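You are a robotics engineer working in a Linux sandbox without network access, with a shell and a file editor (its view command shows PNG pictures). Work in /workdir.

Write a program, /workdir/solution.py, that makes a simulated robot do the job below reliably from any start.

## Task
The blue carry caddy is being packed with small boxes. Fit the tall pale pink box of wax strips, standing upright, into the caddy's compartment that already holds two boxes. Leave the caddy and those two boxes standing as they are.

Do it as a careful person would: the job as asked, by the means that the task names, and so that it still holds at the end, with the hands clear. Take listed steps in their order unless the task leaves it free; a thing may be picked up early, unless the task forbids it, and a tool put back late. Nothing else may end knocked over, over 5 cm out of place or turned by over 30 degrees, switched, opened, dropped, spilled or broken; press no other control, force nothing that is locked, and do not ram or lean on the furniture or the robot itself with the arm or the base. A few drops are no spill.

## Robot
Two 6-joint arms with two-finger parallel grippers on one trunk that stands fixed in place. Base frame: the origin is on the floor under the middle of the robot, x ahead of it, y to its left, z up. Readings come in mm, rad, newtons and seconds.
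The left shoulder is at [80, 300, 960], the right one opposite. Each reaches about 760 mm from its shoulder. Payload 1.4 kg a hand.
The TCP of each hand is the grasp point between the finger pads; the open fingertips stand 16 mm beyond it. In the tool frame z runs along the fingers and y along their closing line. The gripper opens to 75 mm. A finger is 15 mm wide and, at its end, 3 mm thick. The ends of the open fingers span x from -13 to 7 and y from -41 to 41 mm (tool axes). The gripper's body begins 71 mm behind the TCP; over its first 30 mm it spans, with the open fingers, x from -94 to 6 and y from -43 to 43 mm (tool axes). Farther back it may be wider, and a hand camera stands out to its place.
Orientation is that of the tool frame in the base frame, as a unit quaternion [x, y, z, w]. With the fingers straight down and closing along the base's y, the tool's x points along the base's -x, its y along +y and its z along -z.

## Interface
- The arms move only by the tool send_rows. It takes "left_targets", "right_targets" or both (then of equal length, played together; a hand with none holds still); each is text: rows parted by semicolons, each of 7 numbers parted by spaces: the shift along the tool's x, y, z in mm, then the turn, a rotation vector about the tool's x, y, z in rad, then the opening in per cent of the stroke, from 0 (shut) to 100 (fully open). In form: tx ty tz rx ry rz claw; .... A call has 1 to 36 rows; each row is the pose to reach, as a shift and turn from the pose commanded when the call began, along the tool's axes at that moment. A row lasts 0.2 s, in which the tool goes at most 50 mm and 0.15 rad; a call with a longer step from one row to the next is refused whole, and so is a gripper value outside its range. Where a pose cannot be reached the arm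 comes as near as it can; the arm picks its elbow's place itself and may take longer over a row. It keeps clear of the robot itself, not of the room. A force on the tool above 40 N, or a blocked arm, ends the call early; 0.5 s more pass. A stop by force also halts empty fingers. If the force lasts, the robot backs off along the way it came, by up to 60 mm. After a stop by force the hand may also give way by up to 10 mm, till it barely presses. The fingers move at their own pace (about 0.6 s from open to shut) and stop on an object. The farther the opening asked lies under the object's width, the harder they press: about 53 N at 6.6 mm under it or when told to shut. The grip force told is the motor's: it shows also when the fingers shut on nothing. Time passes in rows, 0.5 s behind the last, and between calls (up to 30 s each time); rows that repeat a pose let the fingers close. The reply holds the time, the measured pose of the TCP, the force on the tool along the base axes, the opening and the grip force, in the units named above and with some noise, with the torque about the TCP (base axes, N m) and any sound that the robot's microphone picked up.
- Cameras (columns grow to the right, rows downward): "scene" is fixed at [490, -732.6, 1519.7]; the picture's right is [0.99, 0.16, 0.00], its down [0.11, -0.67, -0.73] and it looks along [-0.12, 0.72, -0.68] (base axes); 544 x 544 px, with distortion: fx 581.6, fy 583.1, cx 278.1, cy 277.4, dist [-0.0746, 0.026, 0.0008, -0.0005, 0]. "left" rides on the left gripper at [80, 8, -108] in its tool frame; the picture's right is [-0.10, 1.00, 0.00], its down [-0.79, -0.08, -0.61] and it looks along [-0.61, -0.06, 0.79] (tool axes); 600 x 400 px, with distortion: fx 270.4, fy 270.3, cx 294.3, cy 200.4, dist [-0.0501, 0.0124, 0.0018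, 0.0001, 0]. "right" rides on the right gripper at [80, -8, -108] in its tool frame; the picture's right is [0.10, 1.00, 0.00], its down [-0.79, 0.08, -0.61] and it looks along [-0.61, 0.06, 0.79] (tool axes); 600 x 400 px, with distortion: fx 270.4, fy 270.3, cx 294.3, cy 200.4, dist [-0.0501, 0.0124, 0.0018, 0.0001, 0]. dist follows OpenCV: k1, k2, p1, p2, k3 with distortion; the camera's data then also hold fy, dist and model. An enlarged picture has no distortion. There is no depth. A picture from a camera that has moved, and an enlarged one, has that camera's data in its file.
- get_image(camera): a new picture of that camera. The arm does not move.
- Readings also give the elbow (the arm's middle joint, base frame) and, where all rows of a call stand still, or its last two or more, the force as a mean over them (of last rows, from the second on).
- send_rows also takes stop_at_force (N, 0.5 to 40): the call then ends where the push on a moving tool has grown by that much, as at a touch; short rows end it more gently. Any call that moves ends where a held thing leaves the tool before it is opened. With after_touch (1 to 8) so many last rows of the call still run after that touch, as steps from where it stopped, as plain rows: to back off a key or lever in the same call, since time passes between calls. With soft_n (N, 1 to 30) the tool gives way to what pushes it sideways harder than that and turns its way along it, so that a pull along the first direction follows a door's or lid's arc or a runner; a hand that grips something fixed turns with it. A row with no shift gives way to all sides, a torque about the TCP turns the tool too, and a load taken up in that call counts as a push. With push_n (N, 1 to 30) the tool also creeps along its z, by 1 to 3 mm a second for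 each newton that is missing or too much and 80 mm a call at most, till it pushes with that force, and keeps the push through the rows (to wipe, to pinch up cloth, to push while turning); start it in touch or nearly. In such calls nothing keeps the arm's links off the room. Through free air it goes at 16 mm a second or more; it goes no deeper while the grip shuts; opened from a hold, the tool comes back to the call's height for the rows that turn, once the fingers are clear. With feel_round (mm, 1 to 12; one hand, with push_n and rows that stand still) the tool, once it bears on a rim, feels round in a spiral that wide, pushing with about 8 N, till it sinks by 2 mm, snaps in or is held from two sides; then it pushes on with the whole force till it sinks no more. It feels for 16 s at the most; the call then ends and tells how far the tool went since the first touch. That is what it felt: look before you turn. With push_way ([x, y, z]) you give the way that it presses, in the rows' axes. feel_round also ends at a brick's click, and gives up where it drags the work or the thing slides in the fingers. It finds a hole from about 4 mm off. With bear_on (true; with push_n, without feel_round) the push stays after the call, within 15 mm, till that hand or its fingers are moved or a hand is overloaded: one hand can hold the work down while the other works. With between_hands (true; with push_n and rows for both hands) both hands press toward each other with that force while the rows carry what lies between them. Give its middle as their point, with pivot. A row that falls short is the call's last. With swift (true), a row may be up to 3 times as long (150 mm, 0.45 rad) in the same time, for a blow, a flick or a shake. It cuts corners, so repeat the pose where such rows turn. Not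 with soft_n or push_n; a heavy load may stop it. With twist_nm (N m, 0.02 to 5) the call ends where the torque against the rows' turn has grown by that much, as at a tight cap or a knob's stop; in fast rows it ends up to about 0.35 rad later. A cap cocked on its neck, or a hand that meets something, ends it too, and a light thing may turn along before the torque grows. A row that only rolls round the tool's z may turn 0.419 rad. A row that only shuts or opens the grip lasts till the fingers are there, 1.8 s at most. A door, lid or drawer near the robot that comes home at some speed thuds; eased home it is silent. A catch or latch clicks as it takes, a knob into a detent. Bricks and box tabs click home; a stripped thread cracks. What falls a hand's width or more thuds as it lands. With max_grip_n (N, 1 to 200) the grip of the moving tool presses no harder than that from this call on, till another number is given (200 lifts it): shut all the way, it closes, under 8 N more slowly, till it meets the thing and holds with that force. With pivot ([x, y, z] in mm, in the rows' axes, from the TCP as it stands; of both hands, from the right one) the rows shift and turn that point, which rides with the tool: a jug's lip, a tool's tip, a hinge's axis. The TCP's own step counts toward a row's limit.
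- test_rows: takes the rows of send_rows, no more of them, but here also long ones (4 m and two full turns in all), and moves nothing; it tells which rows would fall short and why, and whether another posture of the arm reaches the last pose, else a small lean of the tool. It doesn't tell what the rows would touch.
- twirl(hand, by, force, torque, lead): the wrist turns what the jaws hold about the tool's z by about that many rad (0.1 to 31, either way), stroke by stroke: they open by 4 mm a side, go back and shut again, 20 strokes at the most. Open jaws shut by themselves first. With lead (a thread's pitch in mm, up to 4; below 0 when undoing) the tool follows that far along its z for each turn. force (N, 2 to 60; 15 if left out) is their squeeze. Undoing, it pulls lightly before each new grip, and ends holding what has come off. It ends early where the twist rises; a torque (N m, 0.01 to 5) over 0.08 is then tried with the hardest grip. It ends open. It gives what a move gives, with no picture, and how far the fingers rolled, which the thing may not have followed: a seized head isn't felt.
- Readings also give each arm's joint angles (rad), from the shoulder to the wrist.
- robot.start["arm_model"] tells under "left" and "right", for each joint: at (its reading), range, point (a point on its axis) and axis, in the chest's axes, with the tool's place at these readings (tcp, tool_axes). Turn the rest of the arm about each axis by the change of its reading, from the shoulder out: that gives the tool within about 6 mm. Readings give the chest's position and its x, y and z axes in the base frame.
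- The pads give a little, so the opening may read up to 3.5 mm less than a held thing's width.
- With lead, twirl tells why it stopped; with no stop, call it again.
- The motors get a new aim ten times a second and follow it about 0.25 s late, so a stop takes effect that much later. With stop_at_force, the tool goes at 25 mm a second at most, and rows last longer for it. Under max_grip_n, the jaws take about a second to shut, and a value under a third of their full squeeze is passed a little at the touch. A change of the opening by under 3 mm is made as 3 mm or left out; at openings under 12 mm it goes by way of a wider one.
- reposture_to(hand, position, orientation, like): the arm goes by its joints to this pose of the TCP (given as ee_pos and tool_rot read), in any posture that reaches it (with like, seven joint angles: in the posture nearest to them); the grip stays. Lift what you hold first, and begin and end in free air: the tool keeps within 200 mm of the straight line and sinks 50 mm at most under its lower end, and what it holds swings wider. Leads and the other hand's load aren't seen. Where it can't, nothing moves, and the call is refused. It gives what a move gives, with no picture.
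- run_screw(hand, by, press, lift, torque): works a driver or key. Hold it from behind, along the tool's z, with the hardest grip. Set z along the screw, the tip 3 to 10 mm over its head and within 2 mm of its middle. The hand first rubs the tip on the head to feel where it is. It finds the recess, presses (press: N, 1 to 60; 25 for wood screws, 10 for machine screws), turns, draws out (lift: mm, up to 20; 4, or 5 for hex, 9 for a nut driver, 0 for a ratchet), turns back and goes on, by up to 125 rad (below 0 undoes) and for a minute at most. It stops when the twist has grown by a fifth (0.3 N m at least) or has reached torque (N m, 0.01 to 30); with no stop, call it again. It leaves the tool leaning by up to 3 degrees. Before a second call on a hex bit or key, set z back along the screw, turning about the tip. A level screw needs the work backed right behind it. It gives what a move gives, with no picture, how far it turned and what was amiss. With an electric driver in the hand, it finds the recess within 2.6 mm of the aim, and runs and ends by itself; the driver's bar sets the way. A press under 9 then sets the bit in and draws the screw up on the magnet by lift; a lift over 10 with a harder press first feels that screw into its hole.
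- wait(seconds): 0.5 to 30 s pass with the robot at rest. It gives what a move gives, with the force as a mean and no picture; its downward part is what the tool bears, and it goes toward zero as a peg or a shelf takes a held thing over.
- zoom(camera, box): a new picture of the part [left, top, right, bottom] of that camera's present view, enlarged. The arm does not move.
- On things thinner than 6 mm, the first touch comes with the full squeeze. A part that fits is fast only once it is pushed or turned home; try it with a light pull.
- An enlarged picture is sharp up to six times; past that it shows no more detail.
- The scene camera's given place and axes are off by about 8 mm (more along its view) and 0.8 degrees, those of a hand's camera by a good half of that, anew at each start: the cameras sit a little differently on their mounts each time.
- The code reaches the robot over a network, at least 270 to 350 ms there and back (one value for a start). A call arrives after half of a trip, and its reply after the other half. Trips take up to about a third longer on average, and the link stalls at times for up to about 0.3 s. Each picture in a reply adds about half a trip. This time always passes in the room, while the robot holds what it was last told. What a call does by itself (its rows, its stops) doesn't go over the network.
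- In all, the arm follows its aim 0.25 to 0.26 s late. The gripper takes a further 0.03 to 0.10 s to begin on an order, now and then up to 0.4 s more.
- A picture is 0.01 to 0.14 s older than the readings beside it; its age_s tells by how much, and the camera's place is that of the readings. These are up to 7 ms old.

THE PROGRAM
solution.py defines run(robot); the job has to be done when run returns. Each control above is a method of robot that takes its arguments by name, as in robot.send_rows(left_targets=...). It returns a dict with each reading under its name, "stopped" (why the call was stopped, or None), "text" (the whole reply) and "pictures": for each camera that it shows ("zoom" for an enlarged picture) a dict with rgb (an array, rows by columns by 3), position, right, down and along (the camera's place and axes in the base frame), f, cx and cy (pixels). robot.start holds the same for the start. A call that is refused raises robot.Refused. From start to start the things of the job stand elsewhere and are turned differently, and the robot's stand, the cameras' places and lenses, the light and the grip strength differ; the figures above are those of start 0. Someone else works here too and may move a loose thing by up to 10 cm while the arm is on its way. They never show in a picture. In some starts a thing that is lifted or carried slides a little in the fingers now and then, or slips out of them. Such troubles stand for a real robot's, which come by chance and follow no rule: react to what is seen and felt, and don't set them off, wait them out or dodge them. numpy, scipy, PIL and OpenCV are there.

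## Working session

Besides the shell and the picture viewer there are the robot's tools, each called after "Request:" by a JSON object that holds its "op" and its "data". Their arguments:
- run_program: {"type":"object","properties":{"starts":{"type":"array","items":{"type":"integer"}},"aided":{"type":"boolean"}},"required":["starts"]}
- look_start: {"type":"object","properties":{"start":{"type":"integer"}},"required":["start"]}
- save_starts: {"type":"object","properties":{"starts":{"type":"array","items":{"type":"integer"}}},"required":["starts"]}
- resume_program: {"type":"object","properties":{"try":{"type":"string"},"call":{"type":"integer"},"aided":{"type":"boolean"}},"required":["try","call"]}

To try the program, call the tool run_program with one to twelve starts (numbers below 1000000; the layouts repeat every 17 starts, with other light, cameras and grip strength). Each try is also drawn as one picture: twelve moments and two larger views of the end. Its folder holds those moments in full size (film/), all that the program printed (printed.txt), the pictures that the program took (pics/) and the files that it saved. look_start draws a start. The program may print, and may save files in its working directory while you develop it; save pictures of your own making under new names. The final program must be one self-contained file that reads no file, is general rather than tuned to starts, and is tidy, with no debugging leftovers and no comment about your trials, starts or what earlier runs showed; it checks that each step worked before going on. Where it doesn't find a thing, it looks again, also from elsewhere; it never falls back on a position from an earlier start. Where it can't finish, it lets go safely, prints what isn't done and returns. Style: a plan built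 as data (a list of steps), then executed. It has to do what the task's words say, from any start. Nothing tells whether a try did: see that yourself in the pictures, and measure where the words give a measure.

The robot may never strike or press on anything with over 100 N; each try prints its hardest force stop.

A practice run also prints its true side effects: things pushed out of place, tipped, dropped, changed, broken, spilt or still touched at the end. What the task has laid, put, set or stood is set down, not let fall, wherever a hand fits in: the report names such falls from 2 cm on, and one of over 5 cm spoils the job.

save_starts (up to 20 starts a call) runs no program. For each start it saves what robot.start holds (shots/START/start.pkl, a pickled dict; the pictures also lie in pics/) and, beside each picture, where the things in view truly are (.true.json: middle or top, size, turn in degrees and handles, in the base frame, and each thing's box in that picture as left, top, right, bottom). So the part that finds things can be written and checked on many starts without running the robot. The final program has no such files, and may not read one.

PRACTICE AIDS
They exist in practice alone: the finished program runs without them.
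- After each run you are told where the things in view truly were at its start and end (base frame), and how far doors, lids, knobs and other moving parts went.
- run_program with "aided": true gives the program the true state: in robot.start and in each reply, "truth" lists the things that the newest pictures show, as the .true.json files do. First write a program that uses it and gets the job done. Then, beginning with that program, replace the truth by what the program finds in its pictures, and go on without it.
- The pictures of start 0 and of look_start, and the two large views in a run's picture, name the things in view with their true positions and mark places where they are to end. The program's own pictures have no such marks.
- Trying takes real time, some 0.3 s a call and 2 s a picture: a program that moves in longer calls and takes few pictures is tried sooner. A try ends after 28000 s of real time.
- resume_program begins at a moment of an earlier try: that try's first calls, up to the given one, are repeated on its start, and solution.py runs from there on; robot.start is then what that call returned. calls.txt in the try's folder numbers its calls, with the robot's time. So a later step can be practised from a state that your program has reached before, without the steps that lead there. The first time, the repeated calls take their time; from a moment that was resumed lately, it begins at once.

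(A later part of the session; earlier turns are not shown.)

```bash
cd /workdir && cat src/a_head.py src/b_vision.py
```

```text
"""Stand the box of wax strips in the caddy, between the two boxes that are packed there.

The things are found by fitting their known shapes to the edges in the pictures.  The same fit
tells where a hand truly is, so the last stretch of every approach is steered by its camera.
Lengths are in mm and angles in rad; a pose is a 4 x 4 matrix.
"""
import itertools
from collections import namedtuple

import cv2
import numpy as np
from scipy.spatial import ConvexHull
from scipy.spatial.transform import Rotation

DEG = np.pi / 180
HANDS = ("left", "right")

WORKTOP = 850.0
WAX_SIZE = np.array([75.0, 25.0, 135.0])
PACKED_SIZE = np.array([80.0, 50.0, 85.0])
CADDY_FLOOR, CADDY_RIM, CADDY_HANDLE = 4.0, 115.0, 208.5
COMPARTMENT_MIDDLE = 59.0       # from the divider
STROKE = 75.0


class Trouble(Exception):
    """A step did not work out."""


# ---------------------------------------------------------------- poses and shapes

def pose(place=(0, 0, 0), turn=(0, 0, 0)):
    """The pose(s) with this origin and this rotation vector."""
    place, turn = np.broadcast_arrays(np.asarray(place, float), np.asarray(turn, float))
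    result = np.zeros(place.shape[:-1] + (4, 4))
    matrices = Rotation.from_rotvec(turn.reshape(-1, 3).copy()).as_matrix()
    result[..., :3, :3] = matrices.reshape(place.shape + (3,))
    result[..., :3, 3], result[..., 3, 3] = place, 1
    return result


def stack(*columns):
    return np.stack(np.broadcast_arrays(*columns), -1).astype(float)


def upright(x, y, z, yaw):
    return pose(stack(x, y, z), stack(0, 0, yaw))


def inverse(frame):
    return np.linalg.inv(frame)


def carry(frame, points):
    """Points given in a frame (or in each of many), in the parent's coordinates."""
    return points @ np.swapaxes(frame[..., :3, :3], -1, -2) + frame[..., None, :3, 3]


def difference(start, end):
    """The shift and the turn about its own origin that take one pose to another."""
    turns = end[..., :3, :3] @ np.swapaxes(start[..., :3, :3], -1, -2)
    turn = Rotation.from_matrix(turns.reshape(-1, 3, 3)).as_rotvec().reshape(turns.shape[:-1])
    return np.concatenate([end[..., :3, 3] - start[..., :3, 3], turn], -1)


def nudged(frame, change):
    """The pose(s) after such a shift and turn."""
    result = pose(turn=change[..., 3:]) @ frame
    result[..., :3, 3] = frame[..., :3, 3] + change[..., :3]
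    return result


def between(start, end, shares):
    """The poses at these shares of the straight way from one pose to another."""
    return nudged(start, np.multiply.outer(shares, difference(start, end)))


def heading(frame):
    return np.arctan2(frame[..., 1, 0], frame[..., 0, 0])


def lean(frame):
    return np.arccos(np.clip(frame[..., 2, 2], -1, 1))


def corners(*axes):
    """Every combination of the values on these axes."""
    return np.array(list(itertools.product(*axes)), float)


def rounded(length, width, radius, z):
    arc = np.linspace(0, np.pi / 2, 5)
    quarter = stack(length / 2 - radius * (1 - np.cos(arc)), width / 2 - radius * (1 - np.sin(arc)), z)
    return np.vstack([quarter * sign for sign in corners((1, -1), (1, -1), (1,))])


class Shape:
    """A union of convex parts, each given by its corners."""

    def __init__(self, *parts, spacing=4.0):
        self.parts, self.planes, samples = parts, [], []
        for number, part in enumerate(parts):
            hull = ConvexHull(part)
            self.planes.append(np.unique(hull.equations.round(5), axis=0))
            for face, others in enumerate(hull.neighbors):
                for other in others[others > face]:
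                    sides = hull.equations[[face, other]]
                    if sides[0, :3] @ sides[1, :3] < 0.9999:
                        start, end = part[np.intersect1d(hull.simplices[face], hull.simplices[other])]
                        count = int(np.linalg.norm(end - start) / spacing + 0.5)
                        samples += [(start + (end - start) * (k + 0.5) / count, end - start, sides, number)
                                    for k in range(count)]
        self.points, self.tangents, self.sides, self.owner = map(np.array, zip(*samples))
        self.skeleton = np.vstack([self.points, *parts])

    def pierced(self, eye, points, margin):
        """For each part and point: how far along the ray to the point the part begins (inf: never)."""
        entries = []
        for planes in self.planes:
            closing = (points - eye) @ planes[:, :3].T + 1e-9
            crossing = (margin - planes[:, :3] @ eye - planes[:, 3]) / closing
            enter = np.where(closing < 0, crossing, 0).max(1)
            leave = np.where(closing > 0, crossing, np.inf).min(1)
            entries.append(np.where(enter < leave, enter, np.inf))
        return np.array(entries)

    def outline(self, eye, creases):
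        """Points on the edges seen from the eye, the outward normals of their sight planes, and
        whether they are on the silhouette."""
        facing = (self.sides @ np.r_[eye, 1] > 0).sum(1)
        seen = (facing == 1) | (creases & (facing == 2))
        points = self.points[seen]
        normals = np.cross(self.tangents[seen], points - eye)
        normals *= np.where((normals * self.sides[seen].sum(1)[:, :3]).sum(1) < 0, -1, 1)[:, None]
        entries = self.pierced(eye, points, 0.3)
        entries[self.owner[seen], np.arange(len(points))] = np.inf
        free = np.isinf(entries).all(0)
        return points[free], normals[free], facing[seen][free] == 1

    def distance(self, points):
        """A lower bound on the distance of each point from the shape."""
        return np.min([(points @ planes[:, :3].T + planes[:, 3]).max(-1) for planes in self.planes], 0)


def cuboid(size, spacing=3.0):
    return Shape(corners(*zip(-size / 2, size / 2)), spacing=spacing)


def handle_part(low, high, start=None, end=None):
    """A piece of the caddy's handle plate; where no end is given it runs to the sloping side."""
    def slope(z):
        return np.interp(z, [CADDY_RIM, CADDY_HANDLE], [175, 100])
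    return np.vstack([corners((start or -slope(z), end or slope(z)), (-3.5, 3.5), (z,)) for z in (low, high)])


def wall(axis, sign):
    """One of the caddy's four sloping walls."""
    levels = []
    for z, half, thickness in ((0, (162, 112), 4), (CADDY_RIM, (180, 130), 9)):
        spans = [(-half[0], half[0]), (-half[1], half[1])]
        spans[axis] = (sign * half[axis], sign * (half[axis] - thickness))
        levels.append(corners(*spans, (z,)))
    return np.vstack(levels)


def fingers(width):
    """Both fingers at this opening, in the tool frame."""
    sections = [np.array([(x, y, z) for x, y in ((front, 0), (front, thick), (back, 0))], float)
                for z, front, back, thick in FINGER_SECTIONS]
    return [(np.vstack(pair) + (0, width / 2, 0)) * (1, side, 1)
            for pair in zip(sections, sections[1:]) for side in (1, -1)]


FINGER_SECTIONS = ((16, 7, -4.3, 2.6), (-13.6, 9, -26, 6.5), (-53, 9.7, -46.6, 22.4), (-63, 10.9, -50.6, 22.8))
PALM = corners((-94, 9), (-62, 62), (-101, -62))
WAX = cuboid(WAX_SIZE)
PACKED = cuboid(PACKED_SIZE)
CADDY = Shape(np.vstack([rounded(359, 260, 34.5, CADDY_RIM), rounded(359, 260, 34.5, CADDY_RIM - 1.6)]),
              np.vstack([rounded(350, 251, 30, CADDY_RIM - 1.6), rounded(324, 223, 27, 0)]),
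              handle_part(CADDY_RIM, 148), handle_part(186, CADDY_HANDLE),
              handle_part(148, 186, end=-60.5), handle_part(148, 186, start=60.5))
CADDY_WALLS = Shape(*[wall(axis, sign) for axis in (0, 1) for sign in (1, -1)],
                    np.vstack([handle_part(CADDY_RIM, CADDY_HANDLE), corners((-162, 162), (-4, 4), (0,))]),
                    spacing=50)


# ---------------------------------------------------------------- fitting shapes to pictures

def spread(shift, turn):
    """Standard deviations of a pose: along, and (in degrees) about, the three axes."""
    return np.r_[np.broadcast_to(shift, 3), np.broadcast_to(turn, 3) * DEG].astype(float)


class Estimate:
    """A pose that a fit may move away from where it was expected, by about its spread."""

    def __init__(self, frame, spread):
        self.pose = frame
        self.expect(spread)

    def expect(self, spread):
        self.expected, self.spread = self.pose.copy(), np.maximum(spread, 1e-6)


class Thing(Estimate):
    """A shape at a pose.  Its look is "blue", "dark", "pale" or "any"; its solid is what hides others."""

    def __init__(self, shape, look, frame, spread=np.zeros(6), solid=None):
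        super().__init__(frame, spread)
        self.shape, self.look, self.solid = shape, look, solid or shape


def sample(image, places):
    places = places.astype(np.float32)
    return cv2.remap(image, places[..., 0], places[..., 1], cv2.INTER_LINEAR, borderMode=cv2.BORDER_REPLICATE)


class View(Estimate):
    """An undistorted picture.  Its pose is that of what carries the camera, on its mount."""

    def __init__(self, picture, frame, spread, mount=np.eye(4), hand=None):
        super().__init__(frame, spread)
        self.mount, self.hand, self.focal = mount, hand, picture["f"]
        self.centre = np.array([picture["cx"], picture["cy"]])
        lens = np.array([[self.focal, 0, picture["cx"]], [0, picture.get("fy", self.focal), picture["cy"]], [0, 0, 1]])
        pinhole = lens.copy()
        pinhole[1, 1] = self.focal
        self.size = np.array(picture["rgb"].shape[1::-1])
        grid = cv2.initUndistortRectifyMap(lens, np.array(picture.get("dist", np.zeros(5)), float), None,
                                           pinhole, tuple(self.size), cv2.CV_32FC2)[0]
        self.rgb = cv2.GaussianBlur(sample(picture["rgb"].astype(np.float32), grid), (0, 0), 0.7)
        red, green, blue = np.log(cv2.GaussianBlur(self.rgb, (0, 0), 0.8) + 15).transpose(2, 0, 1)
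        self.light = self.rgb.mean(2) / np.percentile(self.rgb, 85)
        grey = (self.light > 0.5) & (blue - red < 0.2)
        self.redness = red - green - np.median((red - green)[grey])
        self.blue = np.clip((blue - red - np.median((blue - red)[grey]) - 0.15) / 0.3, 0, 1)
        self.blue *= blue - green > 0.12
        self.channels = np.dstack([np.sqrt(self.light + 0.1), 1.5 * np.clip(self.redness, -0.15, 0.15)])

    @property
    def camera(self):
        return self.pose @ self.mount

    def project(self, points):
        """Pixels and depths of points given in the world."""
        local = carry(inverse(self.camera), points)
        depth = np.maximum(local[..., 2], 1.0)
        return local[..., :2] / depth[..., None] * self.focal + self.centre, depth

    def holds(self, pixels, border=3):
        return ((pixels > border) & (pixels < self.size - 1 - border)).all(-1)

    def paint(self, shape, frame, shrink=1):
        """The mask of the picture that a shape covers."""
        mask = np.zeros(self.size[::-1] // shrink, np.uint8)
        for part in shape.parts:
            pixels = np.clip(self.project(carry(frame, part))[0] / shrink, -5000, 5000)
            cv2.fillConvexPoly(mask, cv2.convexHull(pixels.round().astype(np.int32)), 1)
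        return mask

    def hidden(self, points, things):
        """Which points lie behind these things or behind the camera's own hand."""
        screens = [(thing.solid, thing.pose, 1.0) for thing in things]
        screens += [(self.hand, self.pose, 3.0)] if self.hand else []
        result = np.zeros(len(points), bool)
        for shape, frame, margin in screens:
            local = carry(inverse(frame), np.vstack([self.camera[:3, 3], points]))
            result |= (shape.pierced(local[0], local[1:], margin) < 1).any(0)
        return result

    def edges(self, thing, others, reach):
        """Look across each visible edge of a thing, up to reach pixels to both sides.

        Returns the edge points, how their pixels move across the edge when they are shifted, the
        offset of the best edge in the picture, and its strength from 0 to 1."""
        eye = carry(inverse(thing.pose), self.camera[:3, 3])[0]
        points, normals, outer = thing.shape.outline(eye, thing.look in ("pale", "any"))
        points, normals = carry(thing.pose, points), normals @ thing.pose[:3, :3].T
        pixels, depth = self.project(points)
        keep = self.holds(pixels) & (depth > 30) & ~self.hidden(points, others)
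        points, normals, outer, pixels, depth = (a[keep] for a in (points, normals, outer, pixels, depth))
        if not len(points):
            return points, normals, depth, depth
        across = normals @ self.camera[:3, :2]
        scale = np.linalg.norm(across, axis=1, keepdims=True)
        across /= scale
        offsets = np.arange(-reach - 2, reach + 2.1, 0.5)
        line = pixels[:, None] + offsets[:, None] * across[:, None]
        along = across[:, None, ::-1] * (1, -1)
        profile = sum(sample(self.channels, line + k * along) for k in (-1.5, 0, 1.5)) / 3
        slope = np.linalg.norm(profile[:, 2:] - profile[:, :-2], axis=2)
        before, slope, after = slope[:, 2:-4], slope[:, 3:-3], slope[:, 4:-2]
        strength = slope ** 2 / (slope ** 2 + 0.012 ** 2) * (slope >= before) * (slope > after)
        strength *= self.holds(line[:, 4:-4], 2)
        blue, light = sample(self.blue, line), sample(self.light, line)
        if thing.look == "blue":
            strength *= np.clip(1.5 * (blue[:, :-8] - blue[:, 8:]), 0, 1)
        elif thing.look == "dark":
            strength *= np.clip(2 * ((light + blue / 2)[:, 8:] / (light[:, :-8] + 0.05) - 1.2), 0, 1) * (light[:, :-8] < 0.5)
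        elif thing.look == "pale":
            strength *= 1 - outer[:, None] * blue[:, :-8]
        offsets = offsets[4:-4]
        best = np.arange(len(points)), np.argmax(strength / (1 + (offsets / reach) ** 2), 1)
        vertex = (after - before)[best] / (4 * np.abs(2 * slope - before - after)[best] + 1e-9)
        gradient = normals / scale * (self.focal / depth)[:, None]
        return points, gradient, offsets[best[1]] + np.clip(vertex, -0.25, 0.25), strength[best]

    def support(self, thing, others=()):
        """The share of a thing's visible edges that the picture shows, and their number of points."""
        _, _, offset, strength = self.edges(thing, others, 2)
        return (strength * (np.abs(offset) < 1.5)).sum() / max(len(offset), 1), len(offset)


def fit(views, things, reaches, screens=()):
    """Move the things and the views till the things' edges lie on those of the pictures."""
    unknowns = list(views) + list(things)
    firmness = np.concatenate([unknown.spread for unknown in unknowns]) ** -2.0
    for reach in reaches:
        blocks = []
        for (i, view), (j, thing) in itertools.product(enumerate(views), enumerate(things, len(views))):
            others = [other for other in (*things, *screens) if other is not thing]
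            points, gradient, offset, strength = view.edges(thing, others, reach)
            rows = np.zeros((len(points), len(unknowns), 6))
            for index, sign in ((i, -1), (j, 1)):
                lever = points - unknowns[index].pose[:3, 3]
                rows[:, index] = sign * np.c_[gradient, np.cross(lever, gradient)]
            blocks.append((rows.reshape(-1, len(firmness)), offset, strength))
        rows, offset, strength = map(np.concatenate, zip(*blocks))
        drift = np.concatenate([difference(unknown.expected, unknown.pose) for unknown in unknowns])
        step = np.zeros(len(firmness))
        for tolerance in reach * np.array([1, 0.7, 0.5, 0.35]):
            weight = strength / (1 + ((offset - rows @ step) / tolerance) ** 2) ** 2 / (1 + tolerance ** 2)
            step = np.linalg.solve(rows.T * weight @ rows + np.diag(firmness),
                                   rows.T * weight @ offset - firmness * drift)
        for unknown, change in zip(unknowns, step.reshape(-1, 6)):
            unknown.pose = nudged(unknown.pose, change)


COARSE, FINE = (40, 30, 20, 14, 10, 7, 5, 3, 2, 2), (6, 5, 4, 3, 2, 2)


def caddy_overlap(view, frame, free):
    """How well a caddy at this pose covers the blue of a picture, where that is free to be seen."""
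    blue = view.blue[2::4, 2::4][:free.shape[0], :free.shape[1]] * free
    mask = view.paint(CADDY, frame, 4) * free
    shared = (blue * mask).sum()
    return shared / (blue.sum() + 0.6 * (mask.sum() - shared) + 50)


def unscreened(view, screens=()):
    """A coarse mask of the picture without its own hand and these things."""
    free = np.ones(view.size[::-1] // 4, np.uint8)
    for shape, frame in [(view.hand, view.pose)] * bool(view.hand) + [(s.solid, s.pose) for s in screens]:
        free *= 1 - view.paint(shape, frame, 4)
    return free


def search_caddy(views, start, steps, screens=()):
    """The rough pose of the caddy on the worktop near (x, y, yaw), its y axis pointing away from the robot."""
    frees = [unscreened(view, screens) for view in views]
    best = np.array(start, float)
    for step, counts in ((70, steps), (30, (2, 2, 1)), (12, (1, 1, 1))):
        tries = best + corners(*[range(-count, count + 1) for count in counts]) * (1, 1, 0.45 * DEG) * step
        scores = [sum(caddy_overlap(view, frame, free) for view, free in zip(views, frees))
                  for frame in upright(tries[:, 0], tries[:, 1], WORKTOP, tries[:, 2])]
        best = tries[np.argmax(scores)]
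    return upright(best[0], best[1], WORKTOP, best[2] % np.pi - np.pi)


def best_fit(views, candidates, reaches, merit, known=(), screens=()):
    """Fit each candidate in turn.  Returns the best with its merit, and leaves all else as fitted to it."""
    shared, results = [*views, *known], []
    before = [item.pose for item in shared]
    for candidate in candidates:
        for item, frame in zip(shared, before):
            item.pose = frame
        fit(views, [candidate, *known], reaches, screens)
        results.append((merit(candidate), candidate, [item.pose for item in shared]))
    score, best, after = max(results, key=lambda result: result[0])
    for item, frame in zip(shared, after):
        item.pose = frame
    return best, score


class BoxScore:
    """Tells for many poses at once how well a pale pink box there would explain a picture."""

    CORNERS = corners((-1, 1), (-1, 1), (-1, 1))
    EDGES = np.array([(a, a | bit) for bit in (1, 2, 4) for a in range(8) if not a & bit])
    FACES = np.vstack([np.eye(3), -np.eye(3)])
    BORDERS = (CORNERS[EDGES].mean(1) @ FACES.T == 1).astype(np.float32)
    PINK = np.array([(0, 0, 1), (0.6, 0, 1), (-0.6, 0, 1), (0, 0, -1), (0.6, 0, -1), (-0.6, 0, -1)]
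                    + [(x, 0, z) for x in (1, -1) for z in (-0.6, 0, 0.6)])
    TURNS = 12

    def __init__(self, view, screens=(), slack=3):
        self.view, maps = view, []
        free = cv2.resize(unscreened(view, screens).astype(np.float32), tuple(view.size)) > 0.9
        free[[0, -1]] = free[:, [0, -1]] = False
        slopes = [cv2.Sobel(view.channels, cv2.CV_32F, *order) / 8 for order in ((1, 0), (0, 1))]
        disc = cv2.getStructuringElement(cv2.MORPH_ELLIPSE, (2 * slack - 1,) * 2)
        y, x = np.mgrid[-7:8, -7:8]
        for angle in np.arange(self.TURNS) * np.pi / self.TURNS:
            c, s = np.cos(angle), np.sin(angle)
            streak = np.exp(-(x * c + y * s) ** 2 / 24 - (y * c - x * s) ** 2 / 0.6)
            across, along = ((cv2.filter2D(slopes[1] * a - slopes[0] * b, -1, streak / streak.sum()) ** 2).sum(2)
                             for a, b in ((c, s), (s, -c)))
            edge = (across / (across + 6 * along + 0.008 ** 2)).astype(np.float32)
            edge = cv2.GaussianBlur(cv2.dilate(edge, disc), (0, 0), slack / 2)
            maps.append((edge - 0.25 - 0.6 * cv2.GaussianBlur(edge, (0, 0), 4 + 2 * slack)) * free)
        self.edge = np.array(maps)
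        pink = np.clip(view.redness / 0.05, -1, 1) * (view.redness < 0.3)
        self.pink = np.where(view.light > 0.25, pink - 0.3, -1) * free

    def __call__(self, frames):
        return np.concatenate([self.score(frames[k:k + 4000]) for k in range(0, len(frames), 4000)])

    def score(self, frames):
        view, half = self.view, WAX_SIZE / 2

        def cells(pixels):
            column, row = np.moveaxis(np.clip(pixels + 0.5, 0, view.size - 1).astype(int), -1, 0)
            return row, column

        eye = np.einsum("ki,kij->kj", view.camera[:3, 3] - frames[:, :3, 3], frames[:, :3, :3])
        facing = eye @ self.FACES.T - np.tile(half, 2)
        shown = np.choose(((facing > 0) @ self.BORDERS.T).astype(int), (0, 1, 0.5))
        ends = view.project(carry(frames, self.CORNERS * half))[0][:, self.EDGES].astype(np.float32)
        run = ends[:, :, 1] - ends[:, :, 0]
        turn = np.round(np.arctan2(run[..., 1], run[..., 0]) / np.pi * self.TURNS).astype(int) % self.TURNS
        edges = sum(self.edge[(turn, *cells(ends[:, :, 0] + t * run))] for t in np.linspace(0.1, 0.9, 7)) / 7
        weight = shown * np.sqrt(np.linalg.norm(run, axis=2))
        open_to_view = np.clip(facing / np.linalg.norm(eye, axis=1, keepdims=True) * 4, 0, 1)
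        spots = open_to_view @ (self.PINK @ self.FACES.T == 1).T
        pink = self.pink[cells(view.project(carry(frames, self.PINK * half))[0])]
        return (edges * weight).sum(1) / weight.sum(1) + 0.25 * (pink * spots).sum(1) / (spots.sum(1) + 1)


def distinct(frames, scores, count, apart):
    """The best-scoring poses of a box that differ from each other."""
    marks = carry(frames, BoxScore.CORNERS * WAX_SIZE / 2)
    marks = np.concatenate([marks.min(1), marks.max(1)], 1)
    chosen, scores = [], scores.copy()
    for _ in range(count):
        best = np.argmax(scores)
        chosen.append(frames[best])
        scores[np.abs(marks - marks[best]).max(1) < apart] = -np.inf
    return chosen
```

```bash
cd /workdir && cat src/c_plan.py src/d_arm.py
```

```text
# ---------------------------------------------------------------- choosing a way to carry the box

SIDE = {"left": 1, "right": -1}
JOINT_LOW = np.array([-1.536, 0.49, -1.536, -1.39, -2.06])      # shoulder, elbow and the three of the wrist
JOINT_HIGH = np.array([2.06, 3.054, 1.536, 1.39, 2.06])
OPEN = 64.0
HAND = Shape(*fingers(OPEN)[:4], PALM,
             corners((5, 100), (-22, 22), (-130, -92)),          # the camera on its stick
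             corners((-82, -4), (-38, 38), (-200, -101)), spacing=30)
ROOM = Shape(corners((0, 1000), (-800, 800), (0, WORKTOP + 22)),         # the worktop and what lies flat on it
             corners((430, 1000), (340, 800), (0, 1135)),                # the place of the tall bottles
             corners((600, 1000), (-800, 800), (1275, 1600)),            # the shelves
             corners((-300, 150), (-800, 800), (0, 910)),                # the robot's deck
             corners((-300, 80), (-80, 80), (0, 1600)), spacing=500)     # and its mast
# The grasps to choose from: the hand's tilt, how far below the box's top it grips, how far behind and above
# that it waits, and how high it lifts the box to turn it.  The low ones are for a cramped wrist.
TILT, DEPTH, BACK, RISE, LIFT = np.array([(tilt * DEG, 23, 80, 75, 70) for tilt in (30, 40, 45, 50, 55, 60, 65, 70)]
                                         + [(tilt * DEG, 42, 60, 15, 28) for tilt in range(0, 61, 10)]).T
LIFT_OVER_RIM = CADDY_RIM + 26
AMPLE, ENOUGH = 0.8, 0.3

Transfer = namedtuple("Transfer", "ease arm source target grip stand_off lift into_caddy")


def tool_pose(place, azimuth, tilt):
    """The hand with its fingers tilted up from straight down, towards this azimuth."""
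    return pose(place, stack(0, 0, azimuth)) @ pose(turn=stack(0, np.pi - tilt, 0))


def lookout(hand, x=270, y=230, azimuth=-25, tilt=30):
    """A pose high above the things, mirrored for the right hand."""
    return tool_pose((x, y * SIDE[hand], 1090), azimuth * SIDE[hand] * DEG, tilt * DEG)


def posture(arm, tools):
    """How far the arm's joints are from their limits at these tool poses, and points along its forearm."""
    tools = tools @ inverse(arm.offset)
    place, x, z, up = tools[..., :3, 3], tools[..., :3, 0], tools[..., :3, 2], np.array([0, 0, 1.0])
    wrist = place - 43.4 * x - 166.7 * z
    reach = wrist - (60, 300 * SIDE[arm.hand], 960)
    azimuth = np.arctan2(reach[..., 1], reach[..., 0])
    ahead, across = stack(np.cos(azimuth), np.sin(azimuth), 0), stack(-np.sin(azimuth), np.cos(azimuth), 0)
    pitch = np.arctan2((z * ahead).sum(-1), z[..., 2]) % (2 * np.pi)
    link = ahead * np.sin(pitch)[..., None] + up * np.cos(pitch)[..., None]
    motor = np.cross(across, link)
    out, high = ((reach - 73.8 * link) * ahead).sum(-1) - 20, (reach - 73.8 * link)[..., 2]
    elbow = np.arccos(np.clip((out ** 2 + high ** 2 - 264 ** 2 - 252.3 ** 2) / (2 * 264 * 252.3), -1, 1))
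    shoulder = np.arctan2(out, high) - np.arctan2(252.3 * np.sin(elbow), 264 + 252.3 * np.cos(elbow))
    joints = stack(shoulder, elbow + 0.2405, pitch - shoulder - elbow - 0.2405,
                   np.arcsin(np.clip((z * across).sum(-1), -1, 1)),
                   np.arctan2((np.cross(motor, x) * z).sum(-1), (motor * x).sum(-1)))
    forearm = np.stack([wrist, wrist - 65 * motor, wrist - 73.8 * link], -2)
    return np.minimum(joints - JOINT_LOW, JOINT_HIGH - joints).min(-1), forearm


def ease(arm, route, caddy, standing=None, load=None):
    """How freely a hand can follow a route of poses, or each of many: 1 with room to spare, 0 or less not at all.

    The box may be standing at some pose, or be the load at some pose in the hand."""
    route = [frames.reshape(-1, 4, 4) for frames in np.broadcast_arrays(*route)]
    result = np.min([posture(arm, frames)[0] for frames in route], 0) / 0.25
    for start, end in zip(route, route[1:]):
        open_ = result > 0
        if not open_.any():
            break
        tools = between(start[open_], end[open_], np.linspace(0, 1, 6))
        joint_room, forearm = posture(arm, tools)
        rooms = [ROOM.distance(forearm) - 40, ROOM.distance(carry(tools, HAND.skeleton)),
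                 CADDY_WALLS.distance(carry(inverse(caddy) @ tools, HAND.skeleton))]
        if standing is not None:
            rooms.append(HAND.distance(carry(inverse(tools) @ standing, WAX.skeleton[::5])))
        if load is not None:
            rooms.append(1.5 * CADDY_WALLS.distance(carry(inverse(caddy) @ tools @ load[open_], WAX.skeleton[::5])))
        room = np.min([room.min(-1) for room in rooms], 0)
        result[open_] = np.minimum(result[open_], np.minimum(joint_room / 0.25, room / 20).min(0))
    return np.minimum(result, 1)


def aloof(box, back, up):
    """The pose(s) of a box drawn back towards the hand and lifted.  Its x axis points away from the hand."""
    return pose(stack(0, 0, up)) @ box @ pose(stack(-back, 0, 0))


def best_transfer(arms, box, targets, caddy, into_caddy):
    """The easiest way to carry the box to one of these poses: which hand, from which side, with which grasp."""
    grips = tool_pose(stack(-15, 0, WAX_SIZE[2] / 2 - DEPTH), 0, TILT)
    lifts = np.maximum(LIFT, LIFT_OVER_RIM * into_caddy)
    fuss = 0.05 * np.abs(TILT - 45 * DEG) + 0.1 * (RISE < RISE.max())
    best = Transfer(0, *[None] * 7)
    for arm in arms:
        home, ends = lookout(arm.hand), targets[:, None]
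        arrivals = aloof(ends, 60 * into_caddy, lifts) @ grips
        placing = ease(arm, [arrivals, aloof(ends, 0, lifts) @ grips, ends @ grips, aloof(ends, BACK, RISE) @ grips, home],
                       caddy).reshape(len(targets), -1)
        for source in (box, box @ upright(0, 0, 0, np.pi)):
            lifted = aloof(source, 0, lifts) @ grips
            picking = ease(arm, [home, aloof(source, BACK, RISE) @ grips, source @ grips, lifted], caddy, standing=box)
            scores = np.minimum(placing, picking)
            to, by = np.nonzero(scores - fuss > best.ease)
            if len(to):
                carrying = ease(arm, [lifted[by], arrivals[to, by]], caddy, load=inverse(grips[by]))
                swing = np.abs(difference(source, targets[to])[:, 5])
                scores = np.minimum(scores[to, by], carrying) - fuss[by] - 0.02 * swing
                score, to, by = max(zip(scores, to, by))
                if score > best.ease:
                    best = Transfer(score, arm, source, targets[to], grips[by], np.array([BACK[by], RISE[by]]),
                                    lifts[by], into_caddy)
    return best


def choose_transfer(arms, box, caddy, slot, is_free):
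    """Straight into the caddy if a hand can do that with ease, else first to a handier place on the worktop."""
    slots = caddy @ slot @ upright(0, 0, 0, np.arange(0, 360, 10) * DEG)
    best = best_transfer(arms, box, slots, caddy, True)
    merit = best.ease + 0.4 * (best.ease > ENOUGH)
    towards = ((caddy @ slot)[:3, 3] - box[:3, 3]) * (1, 1, 0)
    for shift, turn in itertools.product((0, 40, 80, 120), (0, 30, -30, 60, -60, 90)):
        if merit > AMPLE - shift / 400:
            break
        place = pose(towards * shift / np.linalg.norm(towards)) @ box @ upright(0, 0, 0, turn * DEG)
        if CADDY.distance(carry(inverse(caddy) @ place, WAX.skeleton)).min() < 15 or not is_free(place):
            continue
        first = best_transfer(arms, box, place @ upright(0, 0, 0, np.array([0, np.pi])), caddy, False)
        if first.ease - shift / 1000 > merit:
            second = best_transfer(arms, place, slots, caddy, True).ease
            both = min(first.ease, second) + 0.1 * second - shift / 1000
            if both > merit:
                best, merit = first, both
    return best, merit

# ---------------------------------------------------------------- the arms

def camera_pose(picture):
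    axes = Rotation.from_matrix(np.c_[picture["right"], picture["down"], picture["along"]])
    return pose(picture["position"], axes.as_rotvec())


class Arm:
    """One arm.  Its offset leads from the pose that the motors tell to the one that the camera shows."""

    def __init__(self, robot, hand):
        self.robot, self.hand, self.offset, self.opening = robot, hand, np.eye(4), STROKE
        self.take(robot.start)
        self.mount = self.given_mount = inverse(self.read) @ camera_pose(robot.start["pictures"][hand])

    @property
    def pose(self):
        return self.read @ self.offset

    def take(self, reply):
        turn = Rotation.from_quat(reply[self.hand + "_tool_rot"]).as_rotvec()
        self.read = pose(reply[self.hand + "_ee_pos"], turn)
        self.width = reply[self.hand + "_gripper_width"]

    def send(self, frames, **options):
        """Play these poses as rows."""
        rows = difference(np.eye(4), inverse(self.read) @ frames @ inverse(self.offset))
        text = ";".join(" ".join(f"{value:.4f}" for value in (*row, 100 * self.opening / STROKE)) for row in rows)
        try:
            reply = self.robot.send_rows(**{self.hand + "_targets": text}, **options)
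        except self.robot.Refused as refusal:
            raise Trouble(f"the robot refused: {refusal}") from None
        self.take(reply)
        if reply["stopped"]:
            raise Trouble(f"the {self.hand} arm was stopped: {reply['stopped']}")

    def move(self, *waypoints, pace=25):
        """Go straight from pose to pose, by at most pace mm a row."""
        frames = []
        for start, end in zip((self.pose, *waypoints), waypoints):
            shift, turn = np.linalg.norm(difference(start, end).reshape(2, 3), axis=1)
            count = int(max(shift, 250 * turn) / pace) + 1
            frames += list(between(start, end, np.arange(1, count + 1) / count))
        for first in range(0, len(frames), 35):
            part = frames[first:first + 35]
            self.send(np.array(part + part[-1:]))

    def miss(self, target):
        """How far the hand is from a pose.  A degree counts as a millimetre, and height counts less."""
        return np.linalg.norm(difference(self.pose, target) * (1, 1, 0.4, 1 / DEG, 1 / DEG, 1 / DEG))

    def reach(self, target, within, pace=25):
        """Move to a pose, and make up for what the soft joints leave."""
        for _ in range(4):
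            if self.miss(target) < within:
                return
            self.move(target, pace=pace)
            if self.miss(target) > within + 12:
                raise Trouble(f"the {self.hand} arm does not get where it should")

    def open_to(self, opening, **options):
        self.opening = opening
        self.send(np.array([self.pose] * 2), **options)

    def view(self, spread):
        picture = self.robot.get_image(camera=self.hand)["pictures"][self.hand]
        self.read = camera_pose(picture) @ inverse(self.given_mount)
        return View(picture, self.pose, spread, self.mount, Shape(*fingers(self.width), PALM, spacing=50))

    def learn(self, view):
        """Take the pose of a fitted view for the hand's true one."""
        self.offset = inverse(self.read) @ view.pose

    def find_mount(self):
        """Tell from the outline of the fingers how the camera sits on the hand."""
        picture = self.robot.get_image(camera=self.hand)["pictures"][self.hand]
        view = View(picture, self.given_mount, spread(4, 0.35))
        fit([view], [Thing(Shape(*fingers(self.width), spacing=2), "dark", np.eye(4))],
            (20, 14, 10, 8, 6, 5, 4, 3, 3), [Thing(Shape(PALM), "dark", np.eye(4))])
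        self.mount = view.pose
```

```bash
cd /workdir && cat src/e_job.py dev/wrap.py dev/build.sh; ls runs | tail -30
```

```text
# ---------------------------------------------------------------- the job

LOOKOUTS = ((270, 230, -25, 30), (320, 150, -10, 30), (300, 330, -45, 35))
PARKED = (270, 380, -5, 35)
ROUNDS = 6
GRIP_FORCE = 14.0       # N; the carton does not bear the full squeeze


class Job:
    """What is known of the caddy and the box, and the steps that work on them."""

    def __init__(self, robot):
        self.robot = robot
        self.arms = [Arm(robot, hand) for hand in HANDS]
        self.views, self.packed = [], []
        self.caddy = self.box = self.transfer = None
        self.slot = None        # where the box is to stand, in the caddy's frame
        self.load = None        # the box in the hand's frame, while it is held
        self.done = False

    @property
    def arm(self):
        return self.transfer.arm

    # Finding the things.

    def raise_hands(self):
        for arm in self.arms:
            x, y, z = arm.pose[:3, 3]
            back = -12 * np.array([1, (y - 300 * SIDE[arm.hand]) / (x - 60), 0])
            arm.move(pose(back + (0, 0, 20)) @ arm.pose, pose(back + (0, 0, max(1005 - z, 20))) @ arm.pose,
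                     lookout(arm.hand, 270, 300, 0, 30), lookout(arm.hand))
            arm.find_mount()

    def scene_view(self):
        picture = self.robot.get_image(camera="scene")["pictures"]["scene"]
        return View(picture, camera_pose(picture), spread(6, 0.6))

    def survey(self):
        """Find the caddy and the box with all three cameras, from elsewhere if need be."""
        for spot in LOOKOUTS:
            for arm in self.arms:
                arm.opening = 8
                arm.reach(lookout(arm.hand, *spot), 15)
                arm.open_to(8)
            self.views = [arm.view(spread(7, 2.5)) for arm in self.arms] + [self.scene_view()]
            if self.find_caddy() and self.find_box():
                for arm, view in zip(self.arms, self.views):
                    arm.learn(view)
                return
        raise Trouble("the caddy, with the box standing beside it, is not to be seen")

    def find_caddy(self):
        candidates = [Thing(CADDY, "blue", search_caddy(self.views, (550, 0, yaw), (4, 6, 0)),
                            spread((40, 40, 0), (0, 0, 10)), CADDY_WALLS) for yaw in np.arange(4) * np.pi / 4]
        self.caddy, seen = best_fit(self.views, candidates, COARSE,
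                                    lambda caddy: np.mean(sorted(view.support(caddy)[0] for view in self.views)[-2:]))
        note("caddy", seen)
        for view in self.views:
            view.expect(spread(2, 0.4))
        self.caddy.expect(spread((1, 1, 0), (0, 0, 0.2)))
        return seen > 0.55

    def find_box(self):
        grid = corners(np.arange(280, 760, 7), np.arange(-450, 450, 7), np.arange(0, np.pi, 12 * DEG))
        frames = upright(grid[:, 0], grid[:, 1], WORKTOP + WAX_SIZE[2] / 2, grid[:, 2])
        frames = frames[CADDY.distance(carry(inverse(self.caddy.pose), frames[:, :3, 3])) > 10]
        judges = [BoxScore(view) for view in self.views]
        candidates = [Thing(WAX, "pale", frame, spread((10, 10, 0), (0, 0, 10)))
                      for frame in distinct(frames, sum(judge(frames) for judge in judges), 3, 25)]
        self.box, seen = best_fit(self.views, candidates, FINE,
                                  lambda box: sum(judge(box.pose[None])[0] for judge in judges), [self.caddy])
        note("box", seen, [judge(self.box.pose[None])[0] for judge in judges])
        return seen > 0.55

    def peeks(self):
        """Pictures into the caddy from close above its near rim, each from another place."""
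        x, y = self.caddy.pose[:2, 3]
        options = [(ease(arm, [lookout(arm.hand), spot], self.caddy.pose)[0] - 0.2 * abs(azimuth) - 0.3 * tilt - back / 1000, arm, spot)
                   for arm in self.arms
                   for back, azimuth, tilt in corners((150, 190), np.array([-25, 0, 25]) * DEG, np.array([30, 40, 50]) * DEG)
                   for spot in [tool_pose((x - back * np.cos(azimuth), y - back * np.sin(azimuth), 1090), azimuth, tilt)]]
        for _, arm, spot in sorted(options, key=lambda option: -option[0])[:7:3]:
            self.make_room(arm)
            arm.reach(spot, 15)
            view = arm.view(spread(6, 1.5))
            arm.reach(lookout(arm.hand), 15)
            self.caddy.expect(spread((2, 2, 0), (0, 0, 0.5)))
            fit([view], [self.caddy], COARSE[1:])
            view.expect(spread(1, 0.2))
            yield view

    def find_slot(self):
        """Find the compartment with the two boxes, and the spot in it that is farthest from them."""
        if self.slot is not None:
            return
        places, views = np.arange(-118.0, 119, 2), list(self.views)
        for view in self.peeks():
            views.append(view)
            seen, across, taken = max(self.packed_pair(views, places, side * COMPARTMENT_MIDDLE) for side in (-1, 1))
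            room = np.minimum(np.abs(np.subtract.outer(places, taken)).min(1) - PACKED_SIZE[0] / 2, 155 - np.abs(places))
            note("slot", seen, across, taken, view.support(self.caddy))
            self.shown = [view]
            if seen > 50 and room.max() > 45:
                self.packed = [pose((along, across, CADDY_FLOOR + PACKED_SIZE[2] / 2)) for along in taken]
                self.slot = pose((places[np.argmax(room)], across, CADDY_FLOOR + WAX_SIZE[2] / 2))
                return
        raise Trouble("no compartment shows two boxes and a gap")

    def packed_pair(self, views, places, across):
        """The two places along a compartment that look most like packed boxes, and how much the weaker does."""
        boxes = [Thing(PACKED, "any", self.caddy.pose @ pose((along, across, CADDY_FLOOR + PACKED_SIZE[2] / 2)))
                 for along in places]
        scores = np.array([sum((share - 0.3) * count for share, count in (view.support(box, [self.caddy]) for view in views))
                           for box in boxes])
        first = np.argmax(scores)
        second = np.argmax(np.where(np.abs(places - places[first]) > PACKED_SIZE[0] + 6, scores, -np.inf))
        note("pair", across, scores[first], scores[second], np.where(np.abs(np.subtract.outer(places, places[[first, second]])).min(1) > 86, scores, -99).max())
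        return scores[second], across, (places[first], places[second])

    def is_free(self, place):
        """Whether some picture shows nothing blue at each point around a box's foot."""
        points = carry(place, corners((-50, -25, 0, 25, 50), (-25, 0, 25), (25 - WAX_SIZE[2] / 2,)))
        blue = [sample(view.blue, view.project(points)[0][None])[0] for view in self.views]
        return (np.sort(blue, 0)[1] < 0.5).all()

    def choose(self):
        self.transfer, merit = choose_transfer(self.arms, self.box.pose, self.caddy.pose, self.slot, self.is_free)
        note("plan", self.transfer.ease, merit, self.transfer.into_caddy)
        if self.transfer.arm is None:
            self.transfer = None
            raise Trouble("neither hand has a way to carry the box")
        self.box.pose = self.transfer.source
        self.goal = inverse(self.caddy.pose) @ self.transfer.target

    # Picking the box up.

    def make_room(self, working=None):
        working = working or self.arm
        for arm in sorted(self.arms, key=lambda arm: arm is working):
            arm.reach(lookout(arm.hand, *(LOOKOUTS[0] if arm is working else PARKED)), 15)

    def open_hand(self):
        self.arm.open_to(OPEN)

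    def approach(self, share, within, pace):
        self.arm.reach(aloof(self.box.pose, *self.transfer.stand_off * share) @ self.transfer.grip, within, pace)

    def sight_box(self, doubt):
        """Find the box in the hand's picture, up to doubt mm from where it is thought to be."""
        view = self.arm.view(spread(4, 1.2))
        self.caddy.expect(spread((3, 3, 0), (0, 0, 0.5)))
        self.box.expect(spread((doubt, doubt, 0), (0, 0, doubt / 3)))
        fit([view], [self.caddy], COARSE[3:], [self.box])
        judge = BoxScore(view)
        steps = np.linspace(-doubt, doubt, 13)
        tries = self.box.pose @ upright(*corners(steps, steps, steps[3:-3:3] / 2, steps[::2] * DEG * 0.7).T)
        best = tries[np.argmax(judge(tries))]
        lower = pose((0, 0, self.box.pose[2, 3] - best[2, 3]))
        self.box.pose, view.pose = lower @ best, lower @ view.pose
        fit([view], [self.box, self.caddy], (8, *FINE))
        seen = judge(self.box.pose[None])[0]
        self.shown = [view]
        note("sight box", seen, view.support(self.box), view.support(self.caddy, [self.box]), difference(self.box.expected, self.box.pose), difference(view.expected, view.pose))
        if seen < 0.15:
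            raise Trouble("the box is not where it was")
        self.arm.learn(view)

    def grip(self):
        meant = inverse(self.transfer.grip)
        off = difference(meant, inverse(self.arm.pose) @ self.box.pose)
        self.arm.open_to(0, max_grip_n=GRIP_FORCE)
        self.load = Thing(WAX, "pale", nudged(meant, off * (1, 0, 1, 0, 1, 0)))
        self.check_grip()

    def holds_box(self):
        return self.load is not None and abs(self.arm.width - WAX_SIZE[1]) < 4

    def check_grip(self):
        if not self.holds_box():
            raise Trouble("the fingers do not hold the box")

    # Carrying it.

    @property
    def target(self):
        return self.caddy.pose @ self.goal if self.transfer.into_caddy else self.transfer.target

    def bring(self, box, within, pace):
        self.arm.reach(box @ inverse(self.load.pose), within, pace)
        self.check_grip()

    def lift(self):
        box = self.arm.pose @ self.load.pose
        self.bring(upright(*box[:2, 3], self.transfer.source[2, 3] + self.transfer.lift, heading(box)), 6, 15)

    def convey(self, back, up, within, pace):
        self.bring(aloof(self.target, back, up), within, pace)

    def sight_load(self):
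        """See how the box sits in the fingers, and where the caddy is from there."""
        view = self.arm.view(np.zeros(6))
        view.pose = np.eye(4)
        view.expect(np.zeros(6))
        self.load.expect(spread((6, 1.5, 6), (0.7, 4, 0.7)))
        caddy = Thing(CADDY, "blue", inverse(self.arm.pose) @ self.caddy.pose, solid=CADDY_WALLS)
        fit([view], [self.load], (16, 12, 8, *FINE), [caddy])
        note("load", view.support(self.load, [caddy]), difference(self.load.expected, self.load.pose))
        view.pose = self.arm.pose
        view.expect(spread(4, 1.2))
        held = Thing(WAX, "pale", view.pose @ self.load.pose)
        self.caddy.expect(spread((8, 8, 0), (0, 0, 1.5)))
        fit([view], [self.caddy], COARSE[2:], [held])
        note("caddy", view.support(self.caddy, [held]), difference(self.caddy.expected, self.caddy.pose), difference(view.expected, view.pose))
        self.shown = [view]
        self.arm.learn(view)

    def set_down(self):
        down = self.arm.read[:3, :3].T @ (0, 0, -1)
        self.arm.send(np.array([self.arm.pose] * 8), push_n=3, push_way=down.tolist())
        self.check_grip()
        self.box.pose = self.arm.pose @ self.load.pose
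        note("down", difference(self.target, self.box.pose))
        if self.box.pose[2, 3] > self.target[2, 3] + 15:
            raise Trouble("the box does not come to rest where it should")

    def let_go(self):
        self.open_hand()
        self.load = None

    def withdraw(self):
        """Draw the open hand back from the box and go up to the lookout."""
        if self.arm.pose[2, 3] < WORKTOP + WAX_SIZE[2] + 25:
            back, up = self.transfer.stand_off
            away = self.arm.pose[:3, 1] @ [[0, -1, 0], [1, 0, 0], [0, 0, 0]]
            self.arm.reach(pose(-back * away + (0, 0, up)) @ self.arm.pose, 10, 15)
        self.arm.reach(lookout(self.arm.hand), 15)

    def inspect(self):
        """Make sure that the box stands upright in the gap, and the two others as they were."""
        for view in self.peeks():
            self.box.pose = self.caddy.pose @ self.goal
            self.box.expect(spread((8, 8, 3), (4, 4, 6)))
            fit([view], [self.box], (12, 8, *FINE), [self.caddy])
            share, count = view.support(self.box, [self.caddy])
            off = difference(self.caddy.pose @ self.goal, self.box.pose)
            self.shown = [view]
            note("inspect", share, count, off, [view.support(Thing(PACKED, "any", self.caddy.pose @ frame), [self.caddy, self.box]) for frame in self.packed])
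            if share > 0.6 and count > 30 and lean(self.box.pose) < 6 * DEG and np.abs(off[:3]).max() < 25:
                self.done = True
                return
        raise Trouble("the box is not to be seen upright in the gap")

    def turn_back(self):
        self.transfer = self.transfer._replace(target=self.transfer.source, into_caddy=False)
        self.slot = None


SURVEY = [("find the caddy and the box", Job.survey),
          ("find the gap between the packed boxes", Job.find_slot),
          ("choose a hand and a grasp", Job.choose)]
PICK = [("make room", Job.make_room),
        ("open the hand", Job.open_hand),
        ("go before the box", Job.approach, 1, 8, 25),
        ("sight the box", Job.sight_box, 36),
        ("come closer", Job.approach, 0.45, 4, 15),
        ("sight the box", Job.sight_box, 12),
        ("straddle the box", Job.approach, 0, 3, 10),
        ("sight the box", Job.sight_box, 6),
        ("centre on the box", Job.approach, 0, 3, 10),
        ("grip the box", Job.grip),
        ("sight", Job.sight_load),
        ("lift the box", Job.lift),
        ("sight", Job.sight_load)]
RELEASE = [("lower the box", Job.convey, 0, 14, 4, 10),
           ("set it down", Job.set_down),
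           ("let go", Job.let_go),
           ("withdraw", Job.withdraw)]


def carry_steps(transfer):
    if not transfer.into_caddy:
        return [("carry the box across", Job.convey, 0, transfer.lift, 6, 15), ("sight", Job.sight_load)] + RELEASE
    return [("carry the box before the caddy", Job.convey, 60, transfer.lift, 10, 20),
            ("sight", Job.sight_load),
            ("carry it over the gap", Job.convey, 0, transfer.lift, 4, 15),
            ("sight", Job.sight_load),
            ("centre it over the gap", Job.convey, 0, transfer.lift, 5, 10),
            ("lower it halfway", Job.convey, 0, 65, 5, 10),
            ("sight", Job.sight_load),
            *RELEASE,
            ("check the result", Job.inspect)]


def recovery_steps(job):
    """Put a box that is held back where it stood, and clear the hand."""
    if job.transfer is None:
        return []
    if not job.holds_box():
        return RELEASE[-2:]
    return [("turn back", Job.turn_back), ("lift the box clear", Job.lift), *carry_steps(job.transfer._replace(into_caddy=False))]


def execute(job, steps):
    for name, action, *arguments in steps:
        try:
            action(job, *arguments)
        except Trouble as trouble:
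            raise Trouble(f"Could not {name}: {trouble}.") from None
        finally:
            snap(job, name)


def run(robot):
    job = Job(robot)
    execute(job, [("raise the hands", Job.raise_hands)])
    for _ in range(3):
        try:
            job.transfer = None
            execute(job, SURVEY)
            execute(job, PICK + carry_steps(job.transfer))
        except Trouble as trouble:
            print(trouble)
            execute(job, recovery_steps(job))
        if job.done:
            return


import pickle, time, traceback
LOG = dict(calls=[], snaps=[], notes=[])
np.set_printoptions(suppress=True, linewidth=220, precision=2)
def _fmt(a):
    if isinstance(a, np.ndarray) and a.shape == (6,): return str(np.r_[a[:3], a[3:] / DEG].round(1))
    if isinstance(a, (list, tuple)): return '(' + ' '.join(map(_fmt, a)) + ')'
    if isinstance(a, (float, np.floating)): return '%.2f' % a
    return str(a)
def note(*a): LOG['notes'].append((len(LOG['calls']), ' '.join(map(_fmt, a))))
SEEN = [0]
_init = View.__init__
def _view(self, *a, **k): _init(self, *a, **k); self.call = len(LOG['calls'])
View.__init__ = _view
def snap(job, name):
    p = lambda t: None if t is None else t.pose.copy()
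    LOG['snaps'].append(dict(call=len(LOG['calls']), name=name, caddy=p(job.caddy), box=p(job.box), load=p(job.load), slot=job.slot, goal=getattr(job, 'goal', None),
        hand=job.transfer and job.transfer.arm.hand, arms={a.hand: dict(read=a.read, offset=a.offset, mount=a.mount, width=a.width) for a in job.arms},
        views=[(v.call, v.pose.copy(), v.mount) for v in getattr(job, 'shown', []) + job.views if v.call > SEEN[0]], grip=job.transfer and job.transfer.grip))
    SEEN[0] = len(LOG['calls'])
    note('-- ' + name, 'cpu %.1f' % time.process_time())
class Recorder:
    def __init__(self, robot): self.robot, self.start, self.Refused = robot, robot.start, robot.Refused; LOG['start'] = dict(robot.start)
    def __getattr__(self, name):
        def call(**kw):
            r = getattr(self.robot, name)(**kw); LOG['calls'].append((name, kw, dict(r))); return r
        return call
_run = run
def run(robot):
    try: _run(Recorder(robot))
    except Exception: print(traceback.format_exc()[-900:])
    finally: pickle.dump(LOG, open('log.pkl', 'wb'))
#!/bin/bash
cd /workdir; cat src/[a-y]_*.py > solution.py; [ "$1" = final ] || cat dev/wrap.py >> solution.py; python -c "import ast;ast.parse(open('solution.py').read())"; wc -l solution.py
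003_start4
004_start0
004_start1
004_start10
004_start11
004_start13
004_start14
004_start3
004_start5
004_start7
004_start8
005_start2
006_start2
007_start10
007_start14
007_start2
007_start5
008_start17
008_start18
008_start20
008_start21
008_start23
008_start24
008_start26
008_start28
009_start23
009_start24
009_start28
```

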